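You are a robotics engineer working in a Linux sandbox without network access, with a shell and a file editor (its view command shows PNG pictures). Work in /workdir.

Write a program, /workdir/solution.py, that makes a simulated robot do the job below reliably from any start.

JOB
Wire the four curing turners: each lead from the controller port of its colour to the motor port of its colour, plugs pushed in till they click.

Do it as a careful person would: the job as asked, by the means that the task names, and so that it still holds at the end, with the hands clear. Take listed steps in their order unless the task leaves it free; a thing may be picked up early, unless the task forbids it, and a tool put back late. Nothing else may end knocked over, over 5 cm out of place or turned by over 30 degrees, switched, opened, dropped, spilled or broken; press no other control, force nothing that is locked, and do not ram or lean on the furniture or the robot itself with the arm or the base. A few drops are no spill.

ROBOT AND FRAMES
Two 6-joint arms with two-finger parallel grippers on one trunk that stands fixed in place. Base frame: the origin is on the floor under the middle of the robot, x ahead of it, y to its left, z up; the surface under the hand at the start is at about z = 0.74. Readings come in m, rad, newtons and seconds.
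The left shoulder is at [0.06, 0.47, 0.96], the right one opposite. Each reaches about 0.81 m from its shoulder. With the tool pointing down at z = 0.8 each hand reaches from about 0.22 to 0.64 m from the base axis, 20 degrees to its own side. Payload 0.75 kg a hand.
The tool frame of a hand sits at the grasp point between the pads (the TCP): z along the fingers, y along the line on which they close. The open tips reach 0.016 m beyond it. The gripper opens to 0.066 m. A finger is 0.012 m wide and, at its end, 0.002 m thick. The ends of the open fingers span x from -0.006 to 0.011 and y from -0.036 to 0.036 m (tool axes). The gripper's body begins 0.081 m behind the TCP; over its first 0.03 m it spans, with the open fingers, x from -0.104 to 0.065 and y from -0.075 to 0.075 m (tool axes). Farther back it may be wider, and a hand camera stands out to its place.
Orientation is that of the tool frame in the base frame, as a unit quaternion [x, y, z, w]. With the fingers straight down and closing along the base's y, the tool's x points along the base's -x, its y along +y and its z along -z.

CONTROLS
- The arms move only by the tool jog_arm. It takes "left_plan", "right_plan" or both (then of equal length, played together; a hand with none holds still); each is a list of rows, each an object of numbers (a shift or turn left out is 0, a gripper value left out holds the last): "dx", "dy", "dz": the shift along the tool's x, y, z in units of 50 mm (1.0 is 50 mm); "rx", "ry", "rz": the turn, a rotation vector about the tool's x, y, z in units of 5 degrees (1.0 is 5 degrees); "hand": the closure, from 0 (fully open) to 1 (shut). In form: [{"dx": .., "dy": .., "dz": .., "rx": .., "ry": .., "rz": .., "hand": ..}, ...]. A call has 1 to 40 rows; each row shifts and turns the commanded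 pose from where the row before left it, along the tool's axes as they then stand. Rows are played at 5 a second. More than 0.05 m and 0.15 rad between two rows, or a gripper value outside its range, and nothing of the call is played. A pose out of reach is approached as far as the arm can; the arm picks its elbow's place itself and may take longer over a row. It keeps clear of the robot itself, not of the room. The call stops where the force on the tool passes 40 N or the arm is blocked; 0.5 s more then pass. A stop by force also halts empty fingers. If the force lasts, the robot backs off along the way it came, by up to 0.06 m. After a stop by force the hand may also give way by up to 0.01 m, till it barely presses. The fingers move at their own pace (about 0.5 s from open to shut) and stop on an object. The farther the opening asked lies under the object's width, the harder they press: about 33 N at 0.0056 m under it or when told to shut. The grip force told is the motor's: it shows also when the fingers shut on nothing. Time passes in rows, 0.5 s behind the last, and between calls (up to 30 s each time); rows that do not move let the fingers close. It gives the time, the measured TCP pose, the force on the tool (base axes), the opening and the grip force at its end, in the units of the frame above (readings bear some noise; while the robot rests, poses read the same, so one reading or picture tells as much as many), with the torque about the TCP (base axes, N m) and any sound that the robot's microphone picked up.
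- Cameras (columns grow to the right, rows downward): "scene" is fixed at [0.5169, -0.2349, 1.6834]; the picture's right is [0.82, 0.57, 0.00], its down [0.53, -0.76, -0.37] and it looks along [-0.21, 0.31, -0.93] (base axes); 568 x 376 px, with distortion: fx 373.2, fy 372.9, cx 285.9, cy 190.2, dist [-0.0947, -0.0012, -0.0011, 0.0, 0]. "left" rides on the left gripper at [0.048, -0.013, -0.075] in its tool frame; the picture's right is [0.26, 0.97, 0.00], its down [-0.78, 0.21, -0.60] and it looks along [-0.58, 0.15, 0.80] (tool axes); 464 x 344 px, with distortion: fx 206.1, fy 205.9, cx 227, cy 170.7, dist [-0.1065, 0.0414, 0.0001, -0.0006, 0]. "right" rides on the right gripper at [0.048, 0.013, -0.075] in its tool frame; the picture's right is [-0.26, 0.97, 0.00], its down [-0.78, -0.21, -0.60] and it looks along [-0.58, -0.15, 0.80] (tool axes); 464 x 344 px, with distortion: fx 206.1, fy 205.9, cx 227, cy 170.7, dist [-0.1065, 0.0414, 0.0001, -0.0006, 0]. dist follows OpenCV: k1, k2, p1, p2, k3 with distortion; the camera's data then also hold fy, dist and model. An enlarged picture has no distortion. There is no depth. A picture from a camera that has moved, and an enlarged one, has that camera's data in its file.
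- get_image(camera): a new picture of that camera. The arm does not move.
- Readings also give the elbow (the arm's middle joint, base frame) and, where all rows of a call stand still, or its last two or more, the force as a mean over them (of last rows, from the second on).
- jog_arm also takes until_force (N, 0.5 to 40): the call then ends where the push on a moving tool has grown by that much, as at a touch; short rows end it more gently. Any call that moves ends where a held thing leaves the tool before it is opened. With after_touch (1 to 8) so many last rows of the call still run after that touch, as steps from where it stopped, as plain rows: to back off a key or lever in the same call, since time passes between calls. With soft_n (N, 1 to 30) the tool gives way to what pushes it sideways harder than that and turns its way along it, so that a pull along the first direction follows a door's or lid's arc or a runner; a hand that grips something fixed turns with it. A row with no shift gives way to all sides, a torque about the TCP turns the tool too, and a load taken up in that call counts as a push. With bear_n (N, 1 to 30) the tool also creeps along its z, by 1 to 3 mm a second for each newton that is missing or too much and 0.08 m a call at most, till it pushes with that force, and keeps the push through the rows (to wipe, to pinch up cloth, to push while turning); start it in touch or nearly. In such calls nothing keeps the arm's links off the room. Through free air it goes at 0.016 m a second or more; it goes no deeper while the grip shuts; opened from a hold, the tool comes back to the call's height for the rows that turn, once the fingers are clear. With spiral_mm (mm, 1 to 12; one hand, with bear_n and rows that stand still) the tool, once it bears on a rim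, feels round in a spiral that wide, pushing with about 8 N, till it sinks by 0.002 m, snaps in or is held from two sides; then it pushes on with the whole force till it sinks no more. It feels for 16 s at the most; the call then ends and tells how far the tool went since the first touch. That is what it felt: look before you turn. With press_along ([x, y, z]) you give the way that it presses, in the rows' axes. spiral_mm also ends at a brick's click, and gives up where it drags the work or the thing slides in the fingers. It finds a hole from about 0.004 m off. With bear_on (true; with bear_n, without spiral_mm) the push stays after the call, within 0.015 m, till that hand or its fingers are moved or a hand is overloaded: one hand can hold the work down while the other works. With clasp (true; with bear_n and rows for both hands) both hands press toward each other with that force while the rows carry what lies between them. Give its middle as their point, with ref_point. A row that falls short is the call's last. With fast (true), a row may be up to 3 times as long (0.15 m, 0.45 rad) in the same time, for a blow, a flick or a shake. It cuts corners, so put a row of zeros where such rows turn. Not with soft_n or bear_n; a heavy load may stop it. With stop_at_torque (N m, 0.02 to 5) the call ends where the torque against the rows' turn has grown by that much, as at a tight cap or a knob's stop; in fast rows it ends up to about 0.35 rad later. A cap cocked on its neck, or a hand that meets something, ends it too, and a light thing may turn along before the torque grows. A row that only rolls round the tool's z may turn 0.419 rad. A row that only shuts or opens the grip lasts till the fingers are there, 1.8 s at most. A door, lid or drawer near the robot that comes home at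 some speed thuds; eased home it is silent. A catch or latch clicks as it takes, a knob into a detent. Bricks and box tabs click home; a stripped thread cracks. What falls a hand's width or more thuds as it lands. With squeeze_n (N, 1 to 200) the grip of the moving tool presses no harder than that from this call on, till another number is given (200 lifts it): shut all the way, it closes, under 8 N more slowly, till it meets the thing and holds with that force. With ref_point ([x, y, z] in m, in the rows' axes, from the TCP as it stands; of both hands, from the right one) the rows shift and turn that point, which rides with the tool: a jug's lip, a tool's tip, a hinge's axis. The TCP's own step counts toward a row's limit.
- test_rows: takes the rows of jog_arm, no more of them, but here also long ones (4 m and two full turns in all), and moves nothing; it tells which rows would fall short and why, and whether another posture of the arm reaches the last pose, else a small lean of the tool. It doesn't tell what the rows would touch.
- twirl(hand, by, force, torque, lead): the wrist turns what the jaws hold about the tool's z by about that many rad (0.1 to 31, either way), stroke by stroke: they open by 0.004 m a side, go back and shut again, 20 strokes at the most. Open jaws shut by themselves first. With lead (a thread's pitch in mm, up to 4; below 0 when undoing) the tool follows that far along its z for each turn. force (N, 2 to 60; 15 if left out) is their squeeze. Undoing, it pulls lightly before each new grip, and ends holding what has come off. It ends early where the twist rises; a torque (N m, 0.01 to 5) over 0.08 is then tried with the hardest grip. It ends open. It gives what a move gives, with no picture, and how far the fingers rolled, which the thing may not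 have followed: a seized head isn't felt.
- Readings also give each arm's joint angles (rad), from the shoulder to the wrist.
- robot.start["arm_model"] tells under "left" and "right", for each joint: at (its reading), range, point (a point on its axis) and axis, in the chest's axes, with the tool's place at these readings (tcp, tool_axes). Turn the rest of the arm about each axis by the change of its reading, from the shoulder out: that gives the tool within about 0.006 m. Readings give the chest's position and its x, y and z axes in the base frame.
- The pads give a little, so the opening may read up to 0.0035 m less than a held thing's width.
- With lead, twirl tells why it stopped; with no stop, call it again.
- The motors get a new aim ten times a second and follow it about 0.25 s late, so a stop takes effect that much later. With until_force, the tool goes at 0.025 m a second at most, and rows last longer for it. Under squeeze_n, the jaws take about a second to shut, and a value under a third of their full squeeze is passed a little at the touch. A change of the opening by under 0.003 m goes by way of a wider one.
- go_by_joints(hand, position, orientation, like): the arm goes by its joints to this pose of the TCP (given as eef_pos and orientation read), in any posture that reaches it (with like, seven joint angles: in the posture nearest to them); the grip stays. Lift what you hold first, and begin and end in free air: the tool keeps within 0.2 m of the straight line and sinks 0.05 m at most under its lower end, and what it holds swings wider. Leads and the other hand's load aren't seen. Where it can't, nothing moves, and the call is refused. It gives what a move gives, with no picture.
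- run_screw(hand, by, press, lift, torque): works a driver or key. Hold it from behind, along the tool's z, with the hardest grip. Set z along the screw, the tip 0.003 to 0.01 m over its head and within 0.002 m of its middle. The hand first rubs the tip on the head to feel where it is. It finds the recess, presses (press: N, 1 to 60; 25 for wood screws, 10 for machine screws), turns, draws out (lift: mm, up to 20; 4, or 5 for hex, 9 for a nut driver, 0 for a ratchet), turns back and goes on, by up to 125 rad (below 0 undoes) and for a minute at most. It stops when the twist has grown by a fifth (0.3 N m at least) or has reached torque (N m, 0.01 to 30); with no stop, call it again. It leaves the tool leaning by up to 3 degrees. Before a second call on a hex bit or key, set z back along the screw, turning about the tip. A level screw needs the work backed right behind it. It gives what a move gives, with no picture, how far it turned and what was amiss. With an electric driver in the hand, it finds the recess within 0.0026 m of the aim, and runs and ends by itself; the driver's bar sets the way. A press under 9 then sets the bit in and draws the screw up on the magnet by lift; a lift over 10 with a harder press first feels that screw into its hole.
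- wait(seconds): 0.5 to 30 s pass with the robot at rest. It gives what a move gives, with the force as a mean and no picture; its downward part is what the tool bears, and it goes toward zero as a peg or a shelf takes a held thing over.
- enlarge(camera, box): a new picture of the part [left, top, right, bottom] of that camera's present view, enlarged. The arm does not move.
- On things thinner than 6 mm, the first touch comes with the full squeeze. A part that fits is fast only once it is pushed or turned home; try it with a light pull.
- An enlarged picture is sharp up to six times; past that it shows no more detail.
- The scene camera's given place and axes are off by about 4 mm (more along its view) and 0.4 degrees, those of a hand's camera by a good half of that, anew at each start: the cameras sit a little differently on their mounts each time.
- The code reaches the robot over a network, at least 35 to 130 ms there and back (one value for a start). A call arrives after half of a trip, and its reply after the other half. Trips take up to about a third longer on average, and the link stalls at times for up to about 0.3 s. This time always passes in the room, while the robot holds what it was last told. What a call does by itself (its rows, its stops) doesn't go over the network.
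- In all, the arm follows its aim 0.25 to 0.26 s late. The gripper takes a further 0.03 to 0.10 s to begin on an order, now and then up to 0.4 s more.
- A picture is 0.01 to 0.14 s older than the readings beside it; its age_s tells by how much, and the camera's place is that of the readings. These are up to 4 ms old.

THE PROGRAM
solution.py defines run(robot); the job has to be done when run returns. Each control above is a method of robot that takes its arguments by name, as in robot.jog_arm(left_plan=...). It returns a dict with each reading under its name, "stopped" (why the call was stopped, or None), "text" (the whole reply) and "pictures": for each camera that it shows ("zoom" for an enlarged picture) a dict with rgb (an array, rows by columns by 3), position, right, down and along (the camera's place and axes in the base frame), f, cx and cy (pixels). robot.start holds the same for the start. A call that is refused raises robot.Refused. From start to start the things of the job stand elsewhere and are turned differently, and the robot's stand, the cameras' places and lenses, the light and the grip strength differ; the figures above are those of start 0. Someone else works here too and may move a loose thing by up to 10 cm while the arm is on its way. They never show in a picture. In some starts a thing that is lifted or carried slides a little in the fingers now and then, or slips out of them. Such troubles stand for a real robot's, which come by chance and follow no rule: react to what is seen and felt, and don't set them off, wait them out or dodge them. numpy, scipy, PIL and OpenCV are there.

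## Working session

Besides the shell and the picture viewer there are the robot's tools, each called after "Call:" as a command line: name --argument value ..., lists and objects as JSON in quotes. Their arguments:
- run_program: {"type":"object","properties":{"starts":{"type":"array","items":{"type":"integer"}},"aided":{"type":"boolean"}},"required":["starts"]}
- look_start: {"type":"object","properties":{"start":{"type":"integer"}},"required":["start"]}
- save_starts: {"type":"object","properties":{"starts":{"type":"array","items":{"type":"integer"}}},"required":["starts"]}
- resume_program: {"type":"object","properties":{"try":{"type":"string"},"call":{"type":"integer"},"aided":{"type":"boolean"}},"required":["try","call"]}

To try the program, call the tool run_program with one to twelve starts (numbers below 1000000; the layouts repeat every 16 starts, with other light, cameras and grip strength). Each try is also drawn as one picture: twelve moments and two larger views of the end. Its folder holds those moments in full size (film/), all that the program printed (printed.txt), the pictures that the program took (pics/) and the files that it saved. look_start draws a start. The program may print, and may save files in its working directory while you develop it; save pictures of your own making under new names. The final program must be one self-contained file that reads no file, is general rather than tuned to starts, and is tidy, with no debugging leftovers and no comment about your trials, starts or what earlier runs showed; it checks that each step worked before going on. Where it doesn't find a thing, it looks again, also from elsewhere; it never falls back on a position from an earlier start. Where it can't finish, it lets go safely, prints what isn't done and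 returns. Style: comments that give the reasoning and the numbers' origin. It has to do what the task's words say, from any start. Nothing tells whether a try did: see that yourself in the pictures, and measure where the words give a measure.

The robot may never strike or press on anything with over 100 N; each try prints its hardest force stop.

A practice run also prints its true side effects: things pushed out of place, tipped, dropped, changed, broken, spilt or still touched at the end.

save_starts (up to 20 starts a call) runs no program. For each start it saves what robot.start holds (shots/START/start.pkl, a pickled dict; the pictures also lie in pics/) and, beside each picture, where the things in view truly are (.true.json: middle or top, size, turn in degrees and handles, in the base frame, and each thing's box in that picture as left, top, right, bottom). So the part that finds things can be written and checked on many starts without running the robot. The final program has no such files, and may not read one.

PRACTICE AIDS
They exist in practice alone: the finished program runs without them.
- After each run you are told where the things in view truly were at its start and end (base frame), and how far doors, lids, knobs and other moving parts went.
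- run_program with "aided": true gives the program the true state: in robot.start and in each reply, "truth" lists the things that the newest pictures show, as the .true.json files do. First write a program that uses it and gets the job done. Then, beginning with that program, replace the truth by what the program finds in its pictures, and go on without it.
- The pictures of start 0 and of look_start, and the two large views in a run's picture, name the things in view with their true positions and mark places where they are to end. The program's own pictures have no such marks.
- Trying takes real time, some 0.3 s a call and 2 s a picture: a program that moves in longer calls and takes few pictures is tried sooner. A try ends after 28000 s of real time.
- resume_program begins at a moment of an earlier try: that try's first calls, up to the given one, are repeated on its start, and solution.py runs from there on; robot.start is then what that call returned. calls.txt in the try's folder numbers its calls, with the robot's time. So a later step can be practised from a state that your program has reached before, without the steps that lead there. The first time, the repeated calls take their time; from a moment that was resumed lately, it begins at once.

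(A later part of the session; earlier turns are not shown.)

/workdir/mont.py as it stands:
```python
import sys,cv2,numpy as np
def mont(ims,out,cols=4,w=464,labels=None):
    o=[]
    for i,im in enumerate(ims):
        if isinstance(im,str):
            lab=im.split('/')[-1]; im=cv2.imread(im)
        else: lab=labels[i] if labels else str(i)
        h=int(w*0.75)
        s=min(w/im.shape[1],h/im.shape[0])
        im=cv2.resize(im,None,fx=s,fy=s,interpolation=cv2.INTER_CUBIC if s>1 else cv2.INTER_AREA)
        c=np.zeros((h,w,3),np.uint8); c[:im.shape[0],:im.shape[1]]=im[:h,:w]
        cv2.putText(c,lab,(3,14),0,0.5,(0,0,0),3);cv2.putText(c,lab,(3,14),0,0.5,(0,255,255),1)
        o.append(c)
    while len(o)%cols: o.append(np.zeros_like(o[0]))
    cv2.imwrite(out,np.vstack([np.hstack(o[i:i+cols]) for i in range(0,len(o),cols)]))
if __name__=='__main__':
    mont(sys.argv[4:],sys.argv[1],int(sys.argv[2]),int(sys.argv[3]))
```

```bash
cd /workdir; sed -n 1380,1782p solution.py
```

```text
def sight(arm, colour, held, port):
    """Look between the fingers at the held plug and its port; either comes back as None if it is unclear."""
    view = arm.look_at(np.vstack([carry(port, PORT_MARKS), carry(arm.pose @ held, [[-REAR, 0, 0]])]), 0.012)
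    seen, label, hole = fit_port(view, colour, port, [0.008] * 3 + [1.5 * DEG] * 3, 0.012)
    return held_plug(view, arm, colour, held), (seen if label > 0.35 and hole > 0.1 else None)


def tip_before(arm, held, port):
    """The held plug's tip in the port's frame."""
    return carry(np.linalg.inv(port) @ arm.pose @ held, [TIP, 0, 0])


def push_in(arm, held, port, roll, feel):
    """Slide the barrel in as far as the catch, 4 mm deep, and press it home; tells whether it clicked.

    A tip that stands on the face is not pressed; with 'feel' it feels round for the hole.
    """
    clicks, axis = arm.clicks, port[:3, 0]
    for _ in range(2):
        if tip_before(arm, held, port)[0] < 2.5 * MM:
            arm.creep(facing(port, held, -4 * MM, roll), axis, carry(held, [TIP, 0, 0]))
    if feel and tip_before(arm, held, port)[0] < 1.5 * MM:
        arm.jog([{'dx': 0.0}] * 3, bear_n=6, spiral_mm=4, press_along=(axis @ arm.pose[:3, :3]).tolist())
    return arm.clicks > clicks or (tip_before(arm, held, port)[0] > 1.5 * MM and arm.press(axis, 2 * CLICK_FORCE))


def leave_plug(arm):
    """Open no wider than the 40 mm between ports allow, and go up before going back, so the cable isn't pulled."""
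    arm.grip(0.027)
    arm.move(arm.shifted([0, 0, 0.03]), arm.shifted([-0.02, 0, 0.08]), rest=0)


def back_off(arm, held, port):
    """Draw the held plug back till its tip is 15 mm before the face."""
    arm.move(arm.shifted(-(0.015 + max(0, tip_before(arm, held, port)[0])) * port[:3, 0]), stride=0.01, rest=0)


def line_up(arm, colour, held, port, roll):
    """Bring the plug's tip just before the hole, by sight; returns whether it is there, its hold and the port."""
    hole_seen = plug_seen = False
    for gap in (0.036, 0.022, 0.011):
        if gap > 0.02:
            arm.move(facing(port, held, gap, roll))
        else:
            arm.creep(facing(port, held, gap, roll), port[:3, 0], carry(held, [TIP, 0, 0]), rest=1)
        if not has_plug(arm):
            return False, held, port
        now, seen = sight(arm, colour, held, port)
        held, port = (held if now is None else now), (port if seen is None else seen)
        hole_seen, plug_seen = hole_seen or seen is not None, plug_seen or now is not None
        if not can_push(arm, port, held):
            return False, held, port
    if not (hole_seen and plug_seen):
        return False, held, port
    # The hole's funnel takes 2 mm of error.
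    for gap in (0.007, 0.004, 0.003):
        arm.creep(facing(port, held, gap, roll), port[:3, 0], carry(held, [TIP, 0, 0]))
        tip = tip_before(arm, held, port)
        if tip[0] > -6 * MM and np.linalg.norm(tip[1:]) < 0.8 * MM:
            break
    return True, held, port


def plug_in(arm, rig, name, held):
    """Push the held plug into a port till it clicks, and let go; returns whether it did, and the last hold."""
    colour, port = name[0], rig.ports[name]
    travel(arm, rig, facing(port, held, 0.05, roll_for(arm, port, held)[0]))
    # Feeling for the hole presses hard and can tip the plug in the fingers, so new approaches by sight come first.
    for feel in (False, False, True):
        if not has_plug(arm) or not can_push(arm, port, held):
            break
        roll, _ = roll_for(arm, port, held)
        arm.move(facing(port, held, 0.05, roll), rest=0)
        lined_up, held, port = line_up(arm, colour, held, port, roll)
        if not lined_up:
            print(f'  the {colour} plug is not lined up with its hole')
            break
        if push_in(arm, held, port, roll, feel):
            leave_plug(arm)
            return True, held
        print(f'  no click from the {colour} plug')
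        back_off(arm, held, port)
    arm.move(facing(port, USUAL_HOLD, 0.05, 0), rest=0)
    return False, held


def inspect(arm, rig, name):
    """Look at a port from near. Returns its pose as seen, and how far its plug stands out from home:
    endless if the hole is empty, None if the picture doesn't tell."""
    colour, seat = name[0], rig.seat(name)
    hover(arm, seat @ np.linalg.inv(USUAL_HOLD), seat[:3, 3], 0.04)
    view = arm.look_at(np.vstack([carry(rig.ports[name], PORT_MARKS), carry(seat, [[-REAR, 0, 0]])]), 0.02)
    spread = [0.004] * 3 + [1.5 * DEG] * 3
    port, label, _ = fit_port(view, colour, rig.ports[name], spread, 0.012, with_hole=False)
    if label < 0.4:
        return rig.ports[name], None
    # In the hole a plug can only slide and roll.
    guesses = [port @ nudge([-BODY[0] / 2 - out, 0, 0, roll, 0, 0])
               for out in np.arange(0, 9, 2) * MM for roll in np.arange(-30, 46, 15) * DEG]
    guess = match_plug(view, colour, guesses, 0)[0]
    plug, share = fit_plug(view, colour, guess, guess, [0.004, 0.0007, 0.0003, 15 * DEG, 3 * DEG, 3 * DEG])
    if share > 0.6:
        return port, -carry(np.linalg.inv(port), plug[:3, 3])[0] - BODY[0] / 2
    return port, np.inf if find_hole(view, port, 2 * MM * view.scale(port[:3, 3]))[1] > 0.2 else None


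def press_home(arm, port, out):
    """Grip a plug that stands out of its port and push; tells whether it is caught. If not, it is drawn out."""
    goal = facing(port, USUAL_HOLD, out - BARREL_LENGTH, roll_for(arm, port, USUAL_HOLD)[0])
    come_down(arm, goal @ frame([0, -arm.pad_offset, 0]), 0, 0.026)
    arm.grip(0)
    caught = out < CAUGHT
    if has_plug(arm):
        caught |= arm.press(port[:3, 0], CLICK_FORCE if caught else 2 * CLICK_FORCE)
    if has_plug(arm) and not caught:
        back_off(arm, USUAL_HOLD, port)
    else:
        leave_plug(arm)
    return caught


# ---------------------------------------------------------------- the job

# Beyond four fifths of its length between the plugs, the stiff cable pulls hard.
SLACK_SPAN = 0.26
# A wired lead's loop reaches half a cable and a plug's length from the faces.
LOOP_DEPTH = 0.21
# Eight plugs, two leads drawn aside and some hand-overs make about 14 moves; the rest is for mishaps.
MOST_MOVES = 45
# 'turn' ranks the errands, in the units of a grasp's cost; with no port, the plug is only set aside.
Errand = namedtuple('Errand', 'turn plug port goal')


class Job:
    """Wires the leads from right to left, each into a stretch of table that has been cleared for it.

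    A lead wired over a loose plug would trap it. So the leads of the left motors are first drawn aside, to the
    free table right of the rig, and come back past the finished ones. Each move is chosen from a new look.
    """

    def __init__(self, arms, rig):
        self.arms, self.rig, self.chart = arms, rig, None
        self.order = sorted((colour for colour in COLOURS if len(rig.free_ports(colour)) == 2),
                            key=lambda colour: rig.across(rig.ports[colour, 'controller']))
        self.late = [colour for colour in self.order if rig.across(rig.ports[colour, 'motor']) > 0]
        # The leads on their way to the ports, the grasps that failed, the plugs laid down and the pops seen to.
        self.begun, self.misses, self.laid, self.pops = set(), [], [], 0

    def stand_back(self, lean=20 * DEG, aside=0.0):
        """From here the faces lie just clear of the fingers in the pictures, and 0.26 m of table before them."""
        x, y = self.rig.row[0, 3] - 0.335, self.rig.row[1, 3] + aside
        move_both(self.arms, {
            'left': facing_down(self.arms['left'], [x, 0.2 + aside, 1.17], lean, np.arctan2(y - aside - 0.08, 0.5)),
            'right': facing_down(self.arms['right'], [x, y - 0.35, 1.17], lean)})

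    def look(self, lean, aside):
        """Chart the table from three views: its left, its middle and the stretch right of the rig."""
        self.stand_back(lean, aside)
        self.chart = Chart([self.arms[name].look([left, 0, left + 230, 172])
                            for name, left in (('left', 112), ('right', 214), ('right', 10))], self.rig)

    def covers(self, colour, plug):
        """Whether this lead is yet to be wired and would then lie on a plug of another."""
        x, y, _ = self.rig.local(plug.pose[:3, 3])
        ends = [self.rig.across(self.rig.ports[colour, kind]) for kind in ('motor', 'controller')]
        return (colour != plug.colour and bool(self.rig.free_ports(colour)) and -x < LOOP_DEPTH + 0.04
                and min(ends) - 0.05 < y < max(ends) + 0.05)

    def drags(self, colour, plug):
        """Whether this lead is yet to be wired and its cable has caught a plug on the way aside."""
        return (bool(self.rig.free_ports(colour)) and self.rig.across(plug.pose) > self.rig.right_end - 0.1
                and self.chart.area(self.chart.cables[colour], flat(plug.pose), (-0.035, 0.025), (0, 0.018)) > 30)

    def in_the_way(self, plug):
        """Whether a plug of a late lead has to be drawn aside before the others are wired."""
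        return (plug.colour in self.late and plug.colour not in self.begun
                and any(self.covers(colour, plug) or self.drags(colour, plug)
                        for colour in self.order if colour not in self.late))

    def snag(self, colour):
        """Where a lead that is yet to be moved may be hooked into a wired one, or None."""
        return None if colour in self.begun or colour in self.late else self.chart.crossing(colour)

    def to_port(self, turn, plug, port):
        return Errand(turn, plug, port, self.rig.spot(LANE_DEPTH, self.rig.across(self.rig.ports[port])))

    def errands(self):
        """What could be done next. A plug carried past its partner twists the cable, so that ranks 7 later."""
        rig = self.rig
        for number, colour in enumerate(self.order):
            plugs, ports = self.chart.loose(colour), rig.free_ports(colour)
            if any(map(self.in_the_way, plugs)):
                # The lead that is needed last goes first and farthest. Its right plug leads and the other trails.
                depth = 0.10 - 0.2 * self.late.index(colour)
                led = rig.across(plugs[0].pose) < rig.right_end - 0.25
                if not led:
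                    yield Errand(-3 * number, plugs[0], None, rig.spot(depth, rig.right_end - 0.37))
                yield Errand(-3 * number + 7 * (not led), plugs[-1], None, rig.spot(depth, rig.right_end - 0.13))
                continue
            # A half-wired lead is finished first, and one that would cover another's plug waits for it.
            turn = (10 * (number + 1) + 20 * (colour in self.late) - 12 * (len(ports) == 1)
                    + 13 * any(self.covers(colour, plug) for plug in self.chart.plugs))
            if plugs and self.snag(colour) is not None:
                # A hooked lead is first lifted clear by its left plug, the one away from the wired loops.
                yield Errand(turn - 7, plugs[-1], None, rig.spot(0.13, 0.24))
            if len(plugs) < len(ports):
                ports.sort(key=lambda port: port[1] != 'motor')
            # The right plug goes to the right port; the motor's plug has farther to go and leads the way.
            for plug, port in zip(plugs, ports):
                yield self.to_port(turn + 7 * (len(ports) == 2 and port[1] != 'motor'), plug, port)

    def takers(self, errand):
        """The arms that reach an errand's port or, if the plug is only set aside, the arm on that side."""
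        if errand.port:
            return [arm for arm in self.arms.values() if can_push(arm, self.rig.ports[errand.port], USUAL_HOLD)]
        return [arm for arm in self.arms.values() if arm.side * self.rig.across(errand.goal) > 0]

    def port_cost(self, arm, port):
        """The more an arm has to roll and stretch for a port, the worse it steers there."""
        roll, stretch = roll_for(arm, self.rig.ports[port], USUAL_HOLD)
        return abs(roll) + 15 * max(0, stretch - EASY_STRETCH)

    def choose(self):
        """The next errand with its arm and grasp, or None if no plug is to be had."""
        least, best = np.inf, None
        for errand in sorted(self.errands(), key=lambda errand: errand.turn):
            for arm in self.arms.values():
                grasp = errand.turn < least and best_grasp(arm, errand.plug, self.chart, self.misses)
                if not grasp:
                    continue
                cost = errand.turn + grasp.cost
                if arm not in self.takers(errand):
                    # It has to pass the plug on by way of the table, and shouldn't do so again and again.
                    cost += 2 + sum(giver is arm and port == errand.port for giver, port, _ in self.laid)
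                elif errand.port:
                    cost += self.port_cost(arm, errand.port)
                if cost < least:
                    least, best = cost, (errand, arm, grasp)
        return best

    def spots_toward(self, errand):
        """Places and headings for laying a plug down, as (cost, depth, across, heading)."""
        rig, plug = self.rig, errand.plug
        seats = rig.seats(plug.colour)
        others = [p.pose for p in self.chart.loose(plug.colour) if distance(p.pose, plug.pose) > 0.02]
        partner = (seats + others + [plug.pose])[0]
        for depth, across in product(np.arange(-0.14, 0.22, 0.015), np.arange(rig.right_end - 0.42, 0.25, 0.015)):
            spot = rig.spot(depth, across)
            if rig.clearance(spot[:3, 3]) < 0.09 or spot[0, 3] < 0.29:
                continue
            cost = 4 * distance(spot, errand.goal) + sum(15 * max(0, distance(spot, s) - SLACK_SPAN) for s in seats)
            cost += sum(port == errand.port and distance(spot, used) < 0.02 for _, port, used in self.laid)
            # The springy cable stays put as a V: the farther apart its plugs, the more they point outward.
            apart = across - rig.across(partner)
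            natural = np.sign(apart) * np.clip(5 * (abs(apart) - 0.06), 0, 55 * DEG)
            for heading in np.arange(-150, 151, 25) * DEG:
                yield cost + 0.6 * (heading - natural) ** 2, depth, across, heading

    def best_spot(self, arm, errand, held):
        """A clear spot toward the goal where this arm can lay the plug and one of the takers can pick it up."""
        rig, chart, takers = self.rig, self.chart, self.takers(errand)
        clutter = chart.clutter(errand.plug.colour)
        least, best = np.inf, flat(errand.plug.pose, LYING_Z)
        for cost, *place in sorted(self.spots_toward(errand)):
            if cost > least:
                break
            spot = rig.spot(*place)
            cost += strain(arm, laying(spot, held), rig)
            if cost < least:
                cost += min([strain(taker, laying(spot, USUAL_HOLD), rig) for taker in takers] + [5.0])
            if cost < least:
                cost += (chart.area(clutter, spot, (-0.03, 0.03), (0, 0.022)) / 300
                         + chart.area(chart.solid, spot, (-0.05, 0.04), (0, 0.035)) / 400)
            if cost < least:
                least, best = cost, spot
        return best

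    def unhook(self, arm, crossing, spot, held):
        """Bring the held plug over a spot through the air. Its partner stays on its right, or the cable would curl."""
        print('  lifting its lead clear')
        other = next(other for other in self.arms.values() if other is not arm)
        other.move(facing_down(other, [0.2, 0.45 * other.side, 1.15], 20 * DEG), stride=0.04, rest=0)
        lift_clear(arm, crossing, self.rig.spot(LANE_DEPTH, self.rig.across(spot) - 0.24), laying(spot, held))

    def deliver(self, arm, errand, held):
        """Plug in the held plug or, failing that, lay it down where it can be taken again."""
        rig, port, colour = self.rig, errand.port, errand.plug.colour
        crossing = None if port else self.snag(colour)
        if port or crossing is not None:
            self.begun.add(colour)
        tried = bool(port) and can_push(arm, rig.ports[port], held)
        if tried:
            beyond = at_height(laying(rig.spot(0.19, 0.27, 30 * DEG), held), CARRY_Z)
            if colour in self.late and not rig.seats(colour) and strain(arm, beyond, rig) < np.inf:
                # Its partner trails 0.3 m behind and has to come clear of the wired loops on the right.
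                travel(arm, rig, beyond)
            clicked, held = plug_in(arm, rig, port, held)
            if clicked:
                print(f'  clicked into the {port[1]}')
                rig.filled.add(port)
                return
        if has_plug(arm):
            spot = self.best_spot(arm, errand, held)
            self.laid.append((arm, port, spot))
            if crossing is not None:
                self.unhook(arm, crossing, spot, held)
            put_down(arm, rig, held, spot)
            return
        print(f'  the {colour} plug slipped out of the fingers')
        let_go(arm, 0.028)
        if tried:
            self.check([port])

    def see_to(self, arm, port):
        """Look at a port from near, and press its plug on while it stands out; one that won't go is put in anew."""
        rig, (colour, kind) = self.rig, port
        for last in (False, False, True):
            seen, out = inspect(arm, rig, port)
            # Where the picture doesn't tell, the click counts.
            if out is None:
                return
            (rig.filled.add if out < CAUGHT else rig.filled.discard)(port)
            # The picture tells the depth to about 1 mm.
            if out < 1.5 * MM or out == np.inf or last:
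                return
            print(f'the {colour} plug stands out of the {kind} by {out / MM:.1f} mm')
            if press_home(arm, seen, out):
                rig.filled.add(port)
            elif has_plug(arm):
                self.deliver(arm, self.to_port(0, Plug(colour, rig.seat(port), 1.0), port), USUAL_HOLD)

    def check(self, ports):
        """See to each of these ports with the arm that reaches it best."""
        for arm in self.arms.values():
            own = [port for port in ports if arm is min(self.arms.values(), key=lambda a: self.port_cost(a, port))]
            if own:
                self.stand_back()
            for port in sorted(own, key=lambda port: self.rig.across(self.rig.ports[port])):
                self.see_to(arm, port)
        self.pops = sum(arm.pops for arm in self.arms.values())

    def move(self, errand, arm, grasp):
        """Carry out one errand. A grasp that doesn't give a plug in the hand is remembered as a miss."""
        whither = f'to the {errand.port[1]}' if errand.port else 'aside'
        print(f'{arm.name} hand takes the {errand.plug.colour} plug {whither}')
        seen = look_closely(arm, errand.plug, grasp, self.rig, self.misses)
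        if seen is None:
            self.misses.append(grasp.spot)
            return
        plug, grasp = seen
        if grasp.cable:
            draw_out(arm, plug, grasp, self.chart)
        elif (held := pick(arm, plug, grasp, self.rig)) is not None:
            self.deliver(arm, errand, held)
            return
        self.misses.append(grasp.spot)

    def wired(self):
        return not any(map(self.rig.free_ports, self.order))

    def wire(self):
        """Look and move till all is wired; the ports are checked then, and whenever a plug is heard to pop out."""
        # Where a look shows nothing to take, the next is from elsewhere: (lean, shift to the left).
        outlooks = [(20 * DEG, 0.0), (8 * DEG, -0.06), (28 * DEG, 0.06)]
        idle = 0
        for _ in range(MOST_MOVES):
            self.look(*outlooks[idle])
            choice = self.choose()
            if choice:
                self.move(*choice)
            idle = 0 if choice else idle + 1
            if self.wired() or sum(arm.pops for arm in self.arms.values()) > self.pops:
                self.check(sorted(self.rig.filled))
            if self.wired() or idle == len(outlooks):
                break
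        self.stand_back()


def set_down(arm, rig):
    """Whatever the hand holds goes back on the table."""
    if has_plug(arm) or has_cable(arm):
        put_down(arm, rig, USUAL_HOLD, rig.spot(LANE_DEPTH, rig.across(arm.pose)))


def run(robot):
    arms = {name: Arm(robot, name) for name in SIDE}
    rig = None
    try:
        move_both(arms, {name: parking(arm) for name, arm in arms.items()})
        ports = survey_ports(arms)
        if ports:
            rig = Rig(ports)
            Job(arms, rig).wire()
    except (robot.Refused, ValueError, cv2.error) as error:
        # A refused call, or a picture that no fit can make sense of.
        print(f'cannot go on: {error}')
        for arm in arms.values() if rig else ():
            set_down(arm, rig)
    undone = [f'{colour} {kind}' for colour, kind in product(COLOURS, ('controller', 'motor'))
              if rig is None or (colour, kind) not in rig.filled]
    print('not plugged in: ' + ', '.join(undone) if undone else 'all four leads are wired')
```

```bash
cd /workdir; wc -l runs/033_start20006/calls.txt; ls runs/033_start20006/pics | wc -l; ls runs/033_start20006/pics | grep png | tail -110 | tr '\n' ' '; cat pv.py; head -5 runs/033_start20006/calls.txt | cut -c1-200
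```

```text
474 runs/033_start20006/calls.txt
282
101_zoom.png 103_zoom.png 115_zoom.png 116_zoom.png 117_zoom.png 120_zoom.png 127_zoom.png 133_zoom.png 135_zoom.png 138_zoom.png 150_zoom.png 151_zoom.png 152_zoom.png 155_zoom.png 162_zoom.png 168_zoom.png 170_zoom.png 172_zoom.png 181_zoom.png 183_zoom.png 185_zoom.png 196_zoom.png 197_zoom.png 198_zoom.png 200_zoom.png 209_zoom.png 215_zoom.png 217_zoom.png 219_zoom.png 230_zoom.png 231_zoom.png 232_zoom.png 234_zoom.png 243_zoom.png 253_zoom.png 254_zoom.png 255_zoom.png 257_zoom.png 265_zoom.png 271_zoom.png 273_zoom.png 275_zoom.png 287_zoom.png 288_zoom.png 289_zoom.png 292_zoom.png 301_zoom.png 311_zoom.png 312_zoom.png 313_zoom.png 315_zoom.png 322_zoom.png 328_zoom.png 330_zoom.png 332_zoom.png 342_zoom.png 343_zoom.png 344_zoom.png 347_zoom.png 355_zoom.png 360_zoom.png 362_zoom.png 364_zoom.png 376_zoom.png 377_zoom.png 378_zoom.png 380_zoom.png 383_zoom.png 385_zoom.png 386_zoom.png 387_zoom.png 389_zoom.png 391_zoom.png 392_zoom.png 393_zoom.png 396_zoom.png 398_zoom.png 399_zoom.png 400_zoom.png 402_zoom.png 415_zoom.png 416_zoom.png 417_zoom.png 419_zoom.png 432_zoom.png 433_zoom.png 434_zoom.png 436_zoom.png 438_zoom.png 450_zoom.png 451_zoom.png 452_zoom.png 455_zoom.png 462_zoom.png 471_zoom.png 472_zoom.png 473_zoom.png 476_zoom.png 483_zoom.png 488_zoom.png 490_zoom.png 492_zoom.png 503_zoom.png 505_zoom.png 509_zoom.png 511_zoom.png 513_zoom.png 515_zoom.png 517_zoom.png 519_zoom.png # pv.py run cols width p1 p2 ... : montage of the run's pictures by their p-number in notes.txt -> v/a.png
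import sys,glob
from mont import mont
fs=sorted(glob.glob(f'/workdir/runs/{sys.argv[1]}/pics/*_zoom.png'),key=lambda f:int(f.split('/')[-1].split('_')[0]))
mont([fs[int(n)-1] for n in sys.argv[4:]],'/workdir/v/a.png',int(sys.argv[2]),int(sys.argv[3]))
1 2.3 s jog_arm
2 4.7 s jog_arm
3 4.8 s enlarge
4 5.6 s enlarge
5 6.2 s enlarge
```

```bash
cd /workdir; python -c "
from mont import mont
d='runs/033_start20006/pics/'
mont([d+f'{n}_zoom.png' for n in (376,377,380,383,389,396,400,402,417,419,434,436,438,452,455,462)],'v/a.png',4,420)"; sed -n 335,420p runs/033_start20006/calls.txt | tr '\n' ';'
```

```text
335 506.9 s jog_arm;336 511.3 s jog_arm;337 511.5 s enlarge;338 511.6 s enlarge;339 511.8 s enlarge;340 521.7 s jog_arm;341 521.8 s enlarge;342 529.4 s jog_arm;343 529.7 s enlarge;344 534.4 s jog_arm;345 534.5 s enlarge;346 534.6 s enlarge;347 534.8 s enlarge;348 544.0 s jog_arm;349 544.1 s enlarge;350 548.3 s jog_arm;351 548.4 s enlarge;352 548.5 s enlarge;353 548.7 s enlarge;354 558.5 s jog_arm;355 558.6 s enlarge;356 563.6 s jog_arm;357 563.8 s enlarge;358 563.9 s enlarge;359 564.0 s enlarge;360 574.0 s jog_arm;361 574.1 s enlarge;362 577.8 s jog_arm;363 578.7 s jog_arm;364 579.5 s jog_arm;365 580.4 s jog_arm;366 582.2 s jog_arm;367 583.1 s jog_arm;368 584.5 s jog_arm;369 587.3 s jog_arm;370 588.4 s jog_arm;371 589.6 s jog_arm;372 593.0 s jog_arm;373 593.1 s enlarge;374 593.3 s enlarge;375 593.4 s enlarge;376 604.0 s jog_arm;377 604.1 s enlarge;378 606.3 s jog_arm;379 607.1 s jog_arm;380 607.9 s jog_arm;381 609.0 s jog_arm;382 610.9 s jog_arm;383 611.7 s jog_arm;384 612.8 s jog_arm;385 615.6 s jog_arm;386 616.6 s jog_arm;387 617.9 s jog_arm;388 621.9 s jog_arm;389 622.1 s enlarge;390 622.3 s enlarge;391 622.4 s enlarge;392 631.0 s jog_arm;393 631.1 s enlarge;394 633.4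 s jog_arm;395 633.5 s enlarge;396 636.1 s jog_arm;397 636.9 s jog_arm;398 637.8 s jog_arm;399 638.6 s jog_arm;400 640.8 s jog_arm;401 641.6 s jog_arm;402 642.7 s jog_arm;403 645.1 s jog_arm;404 646.1 s jog_arm;405 647.4 s jog_arm;406 651.4 s jog_arm;407 651.5 s enlarge;408 651.7 s enlarge;409 651.9 s enlarge;410 661.5 s jog_arm;411 661.6 s enlarge;412 663.9 s jog_arm;413 664.8 s jog_arm;414 665.6 s jog_arm;415 667.8 s jog_arm;416 668.6 s jog_arm;417 669.6 s jog_arm;418 669.7 s enlarge;419 671.8 s jog_arm;420 678.2 s jog_arm;
```

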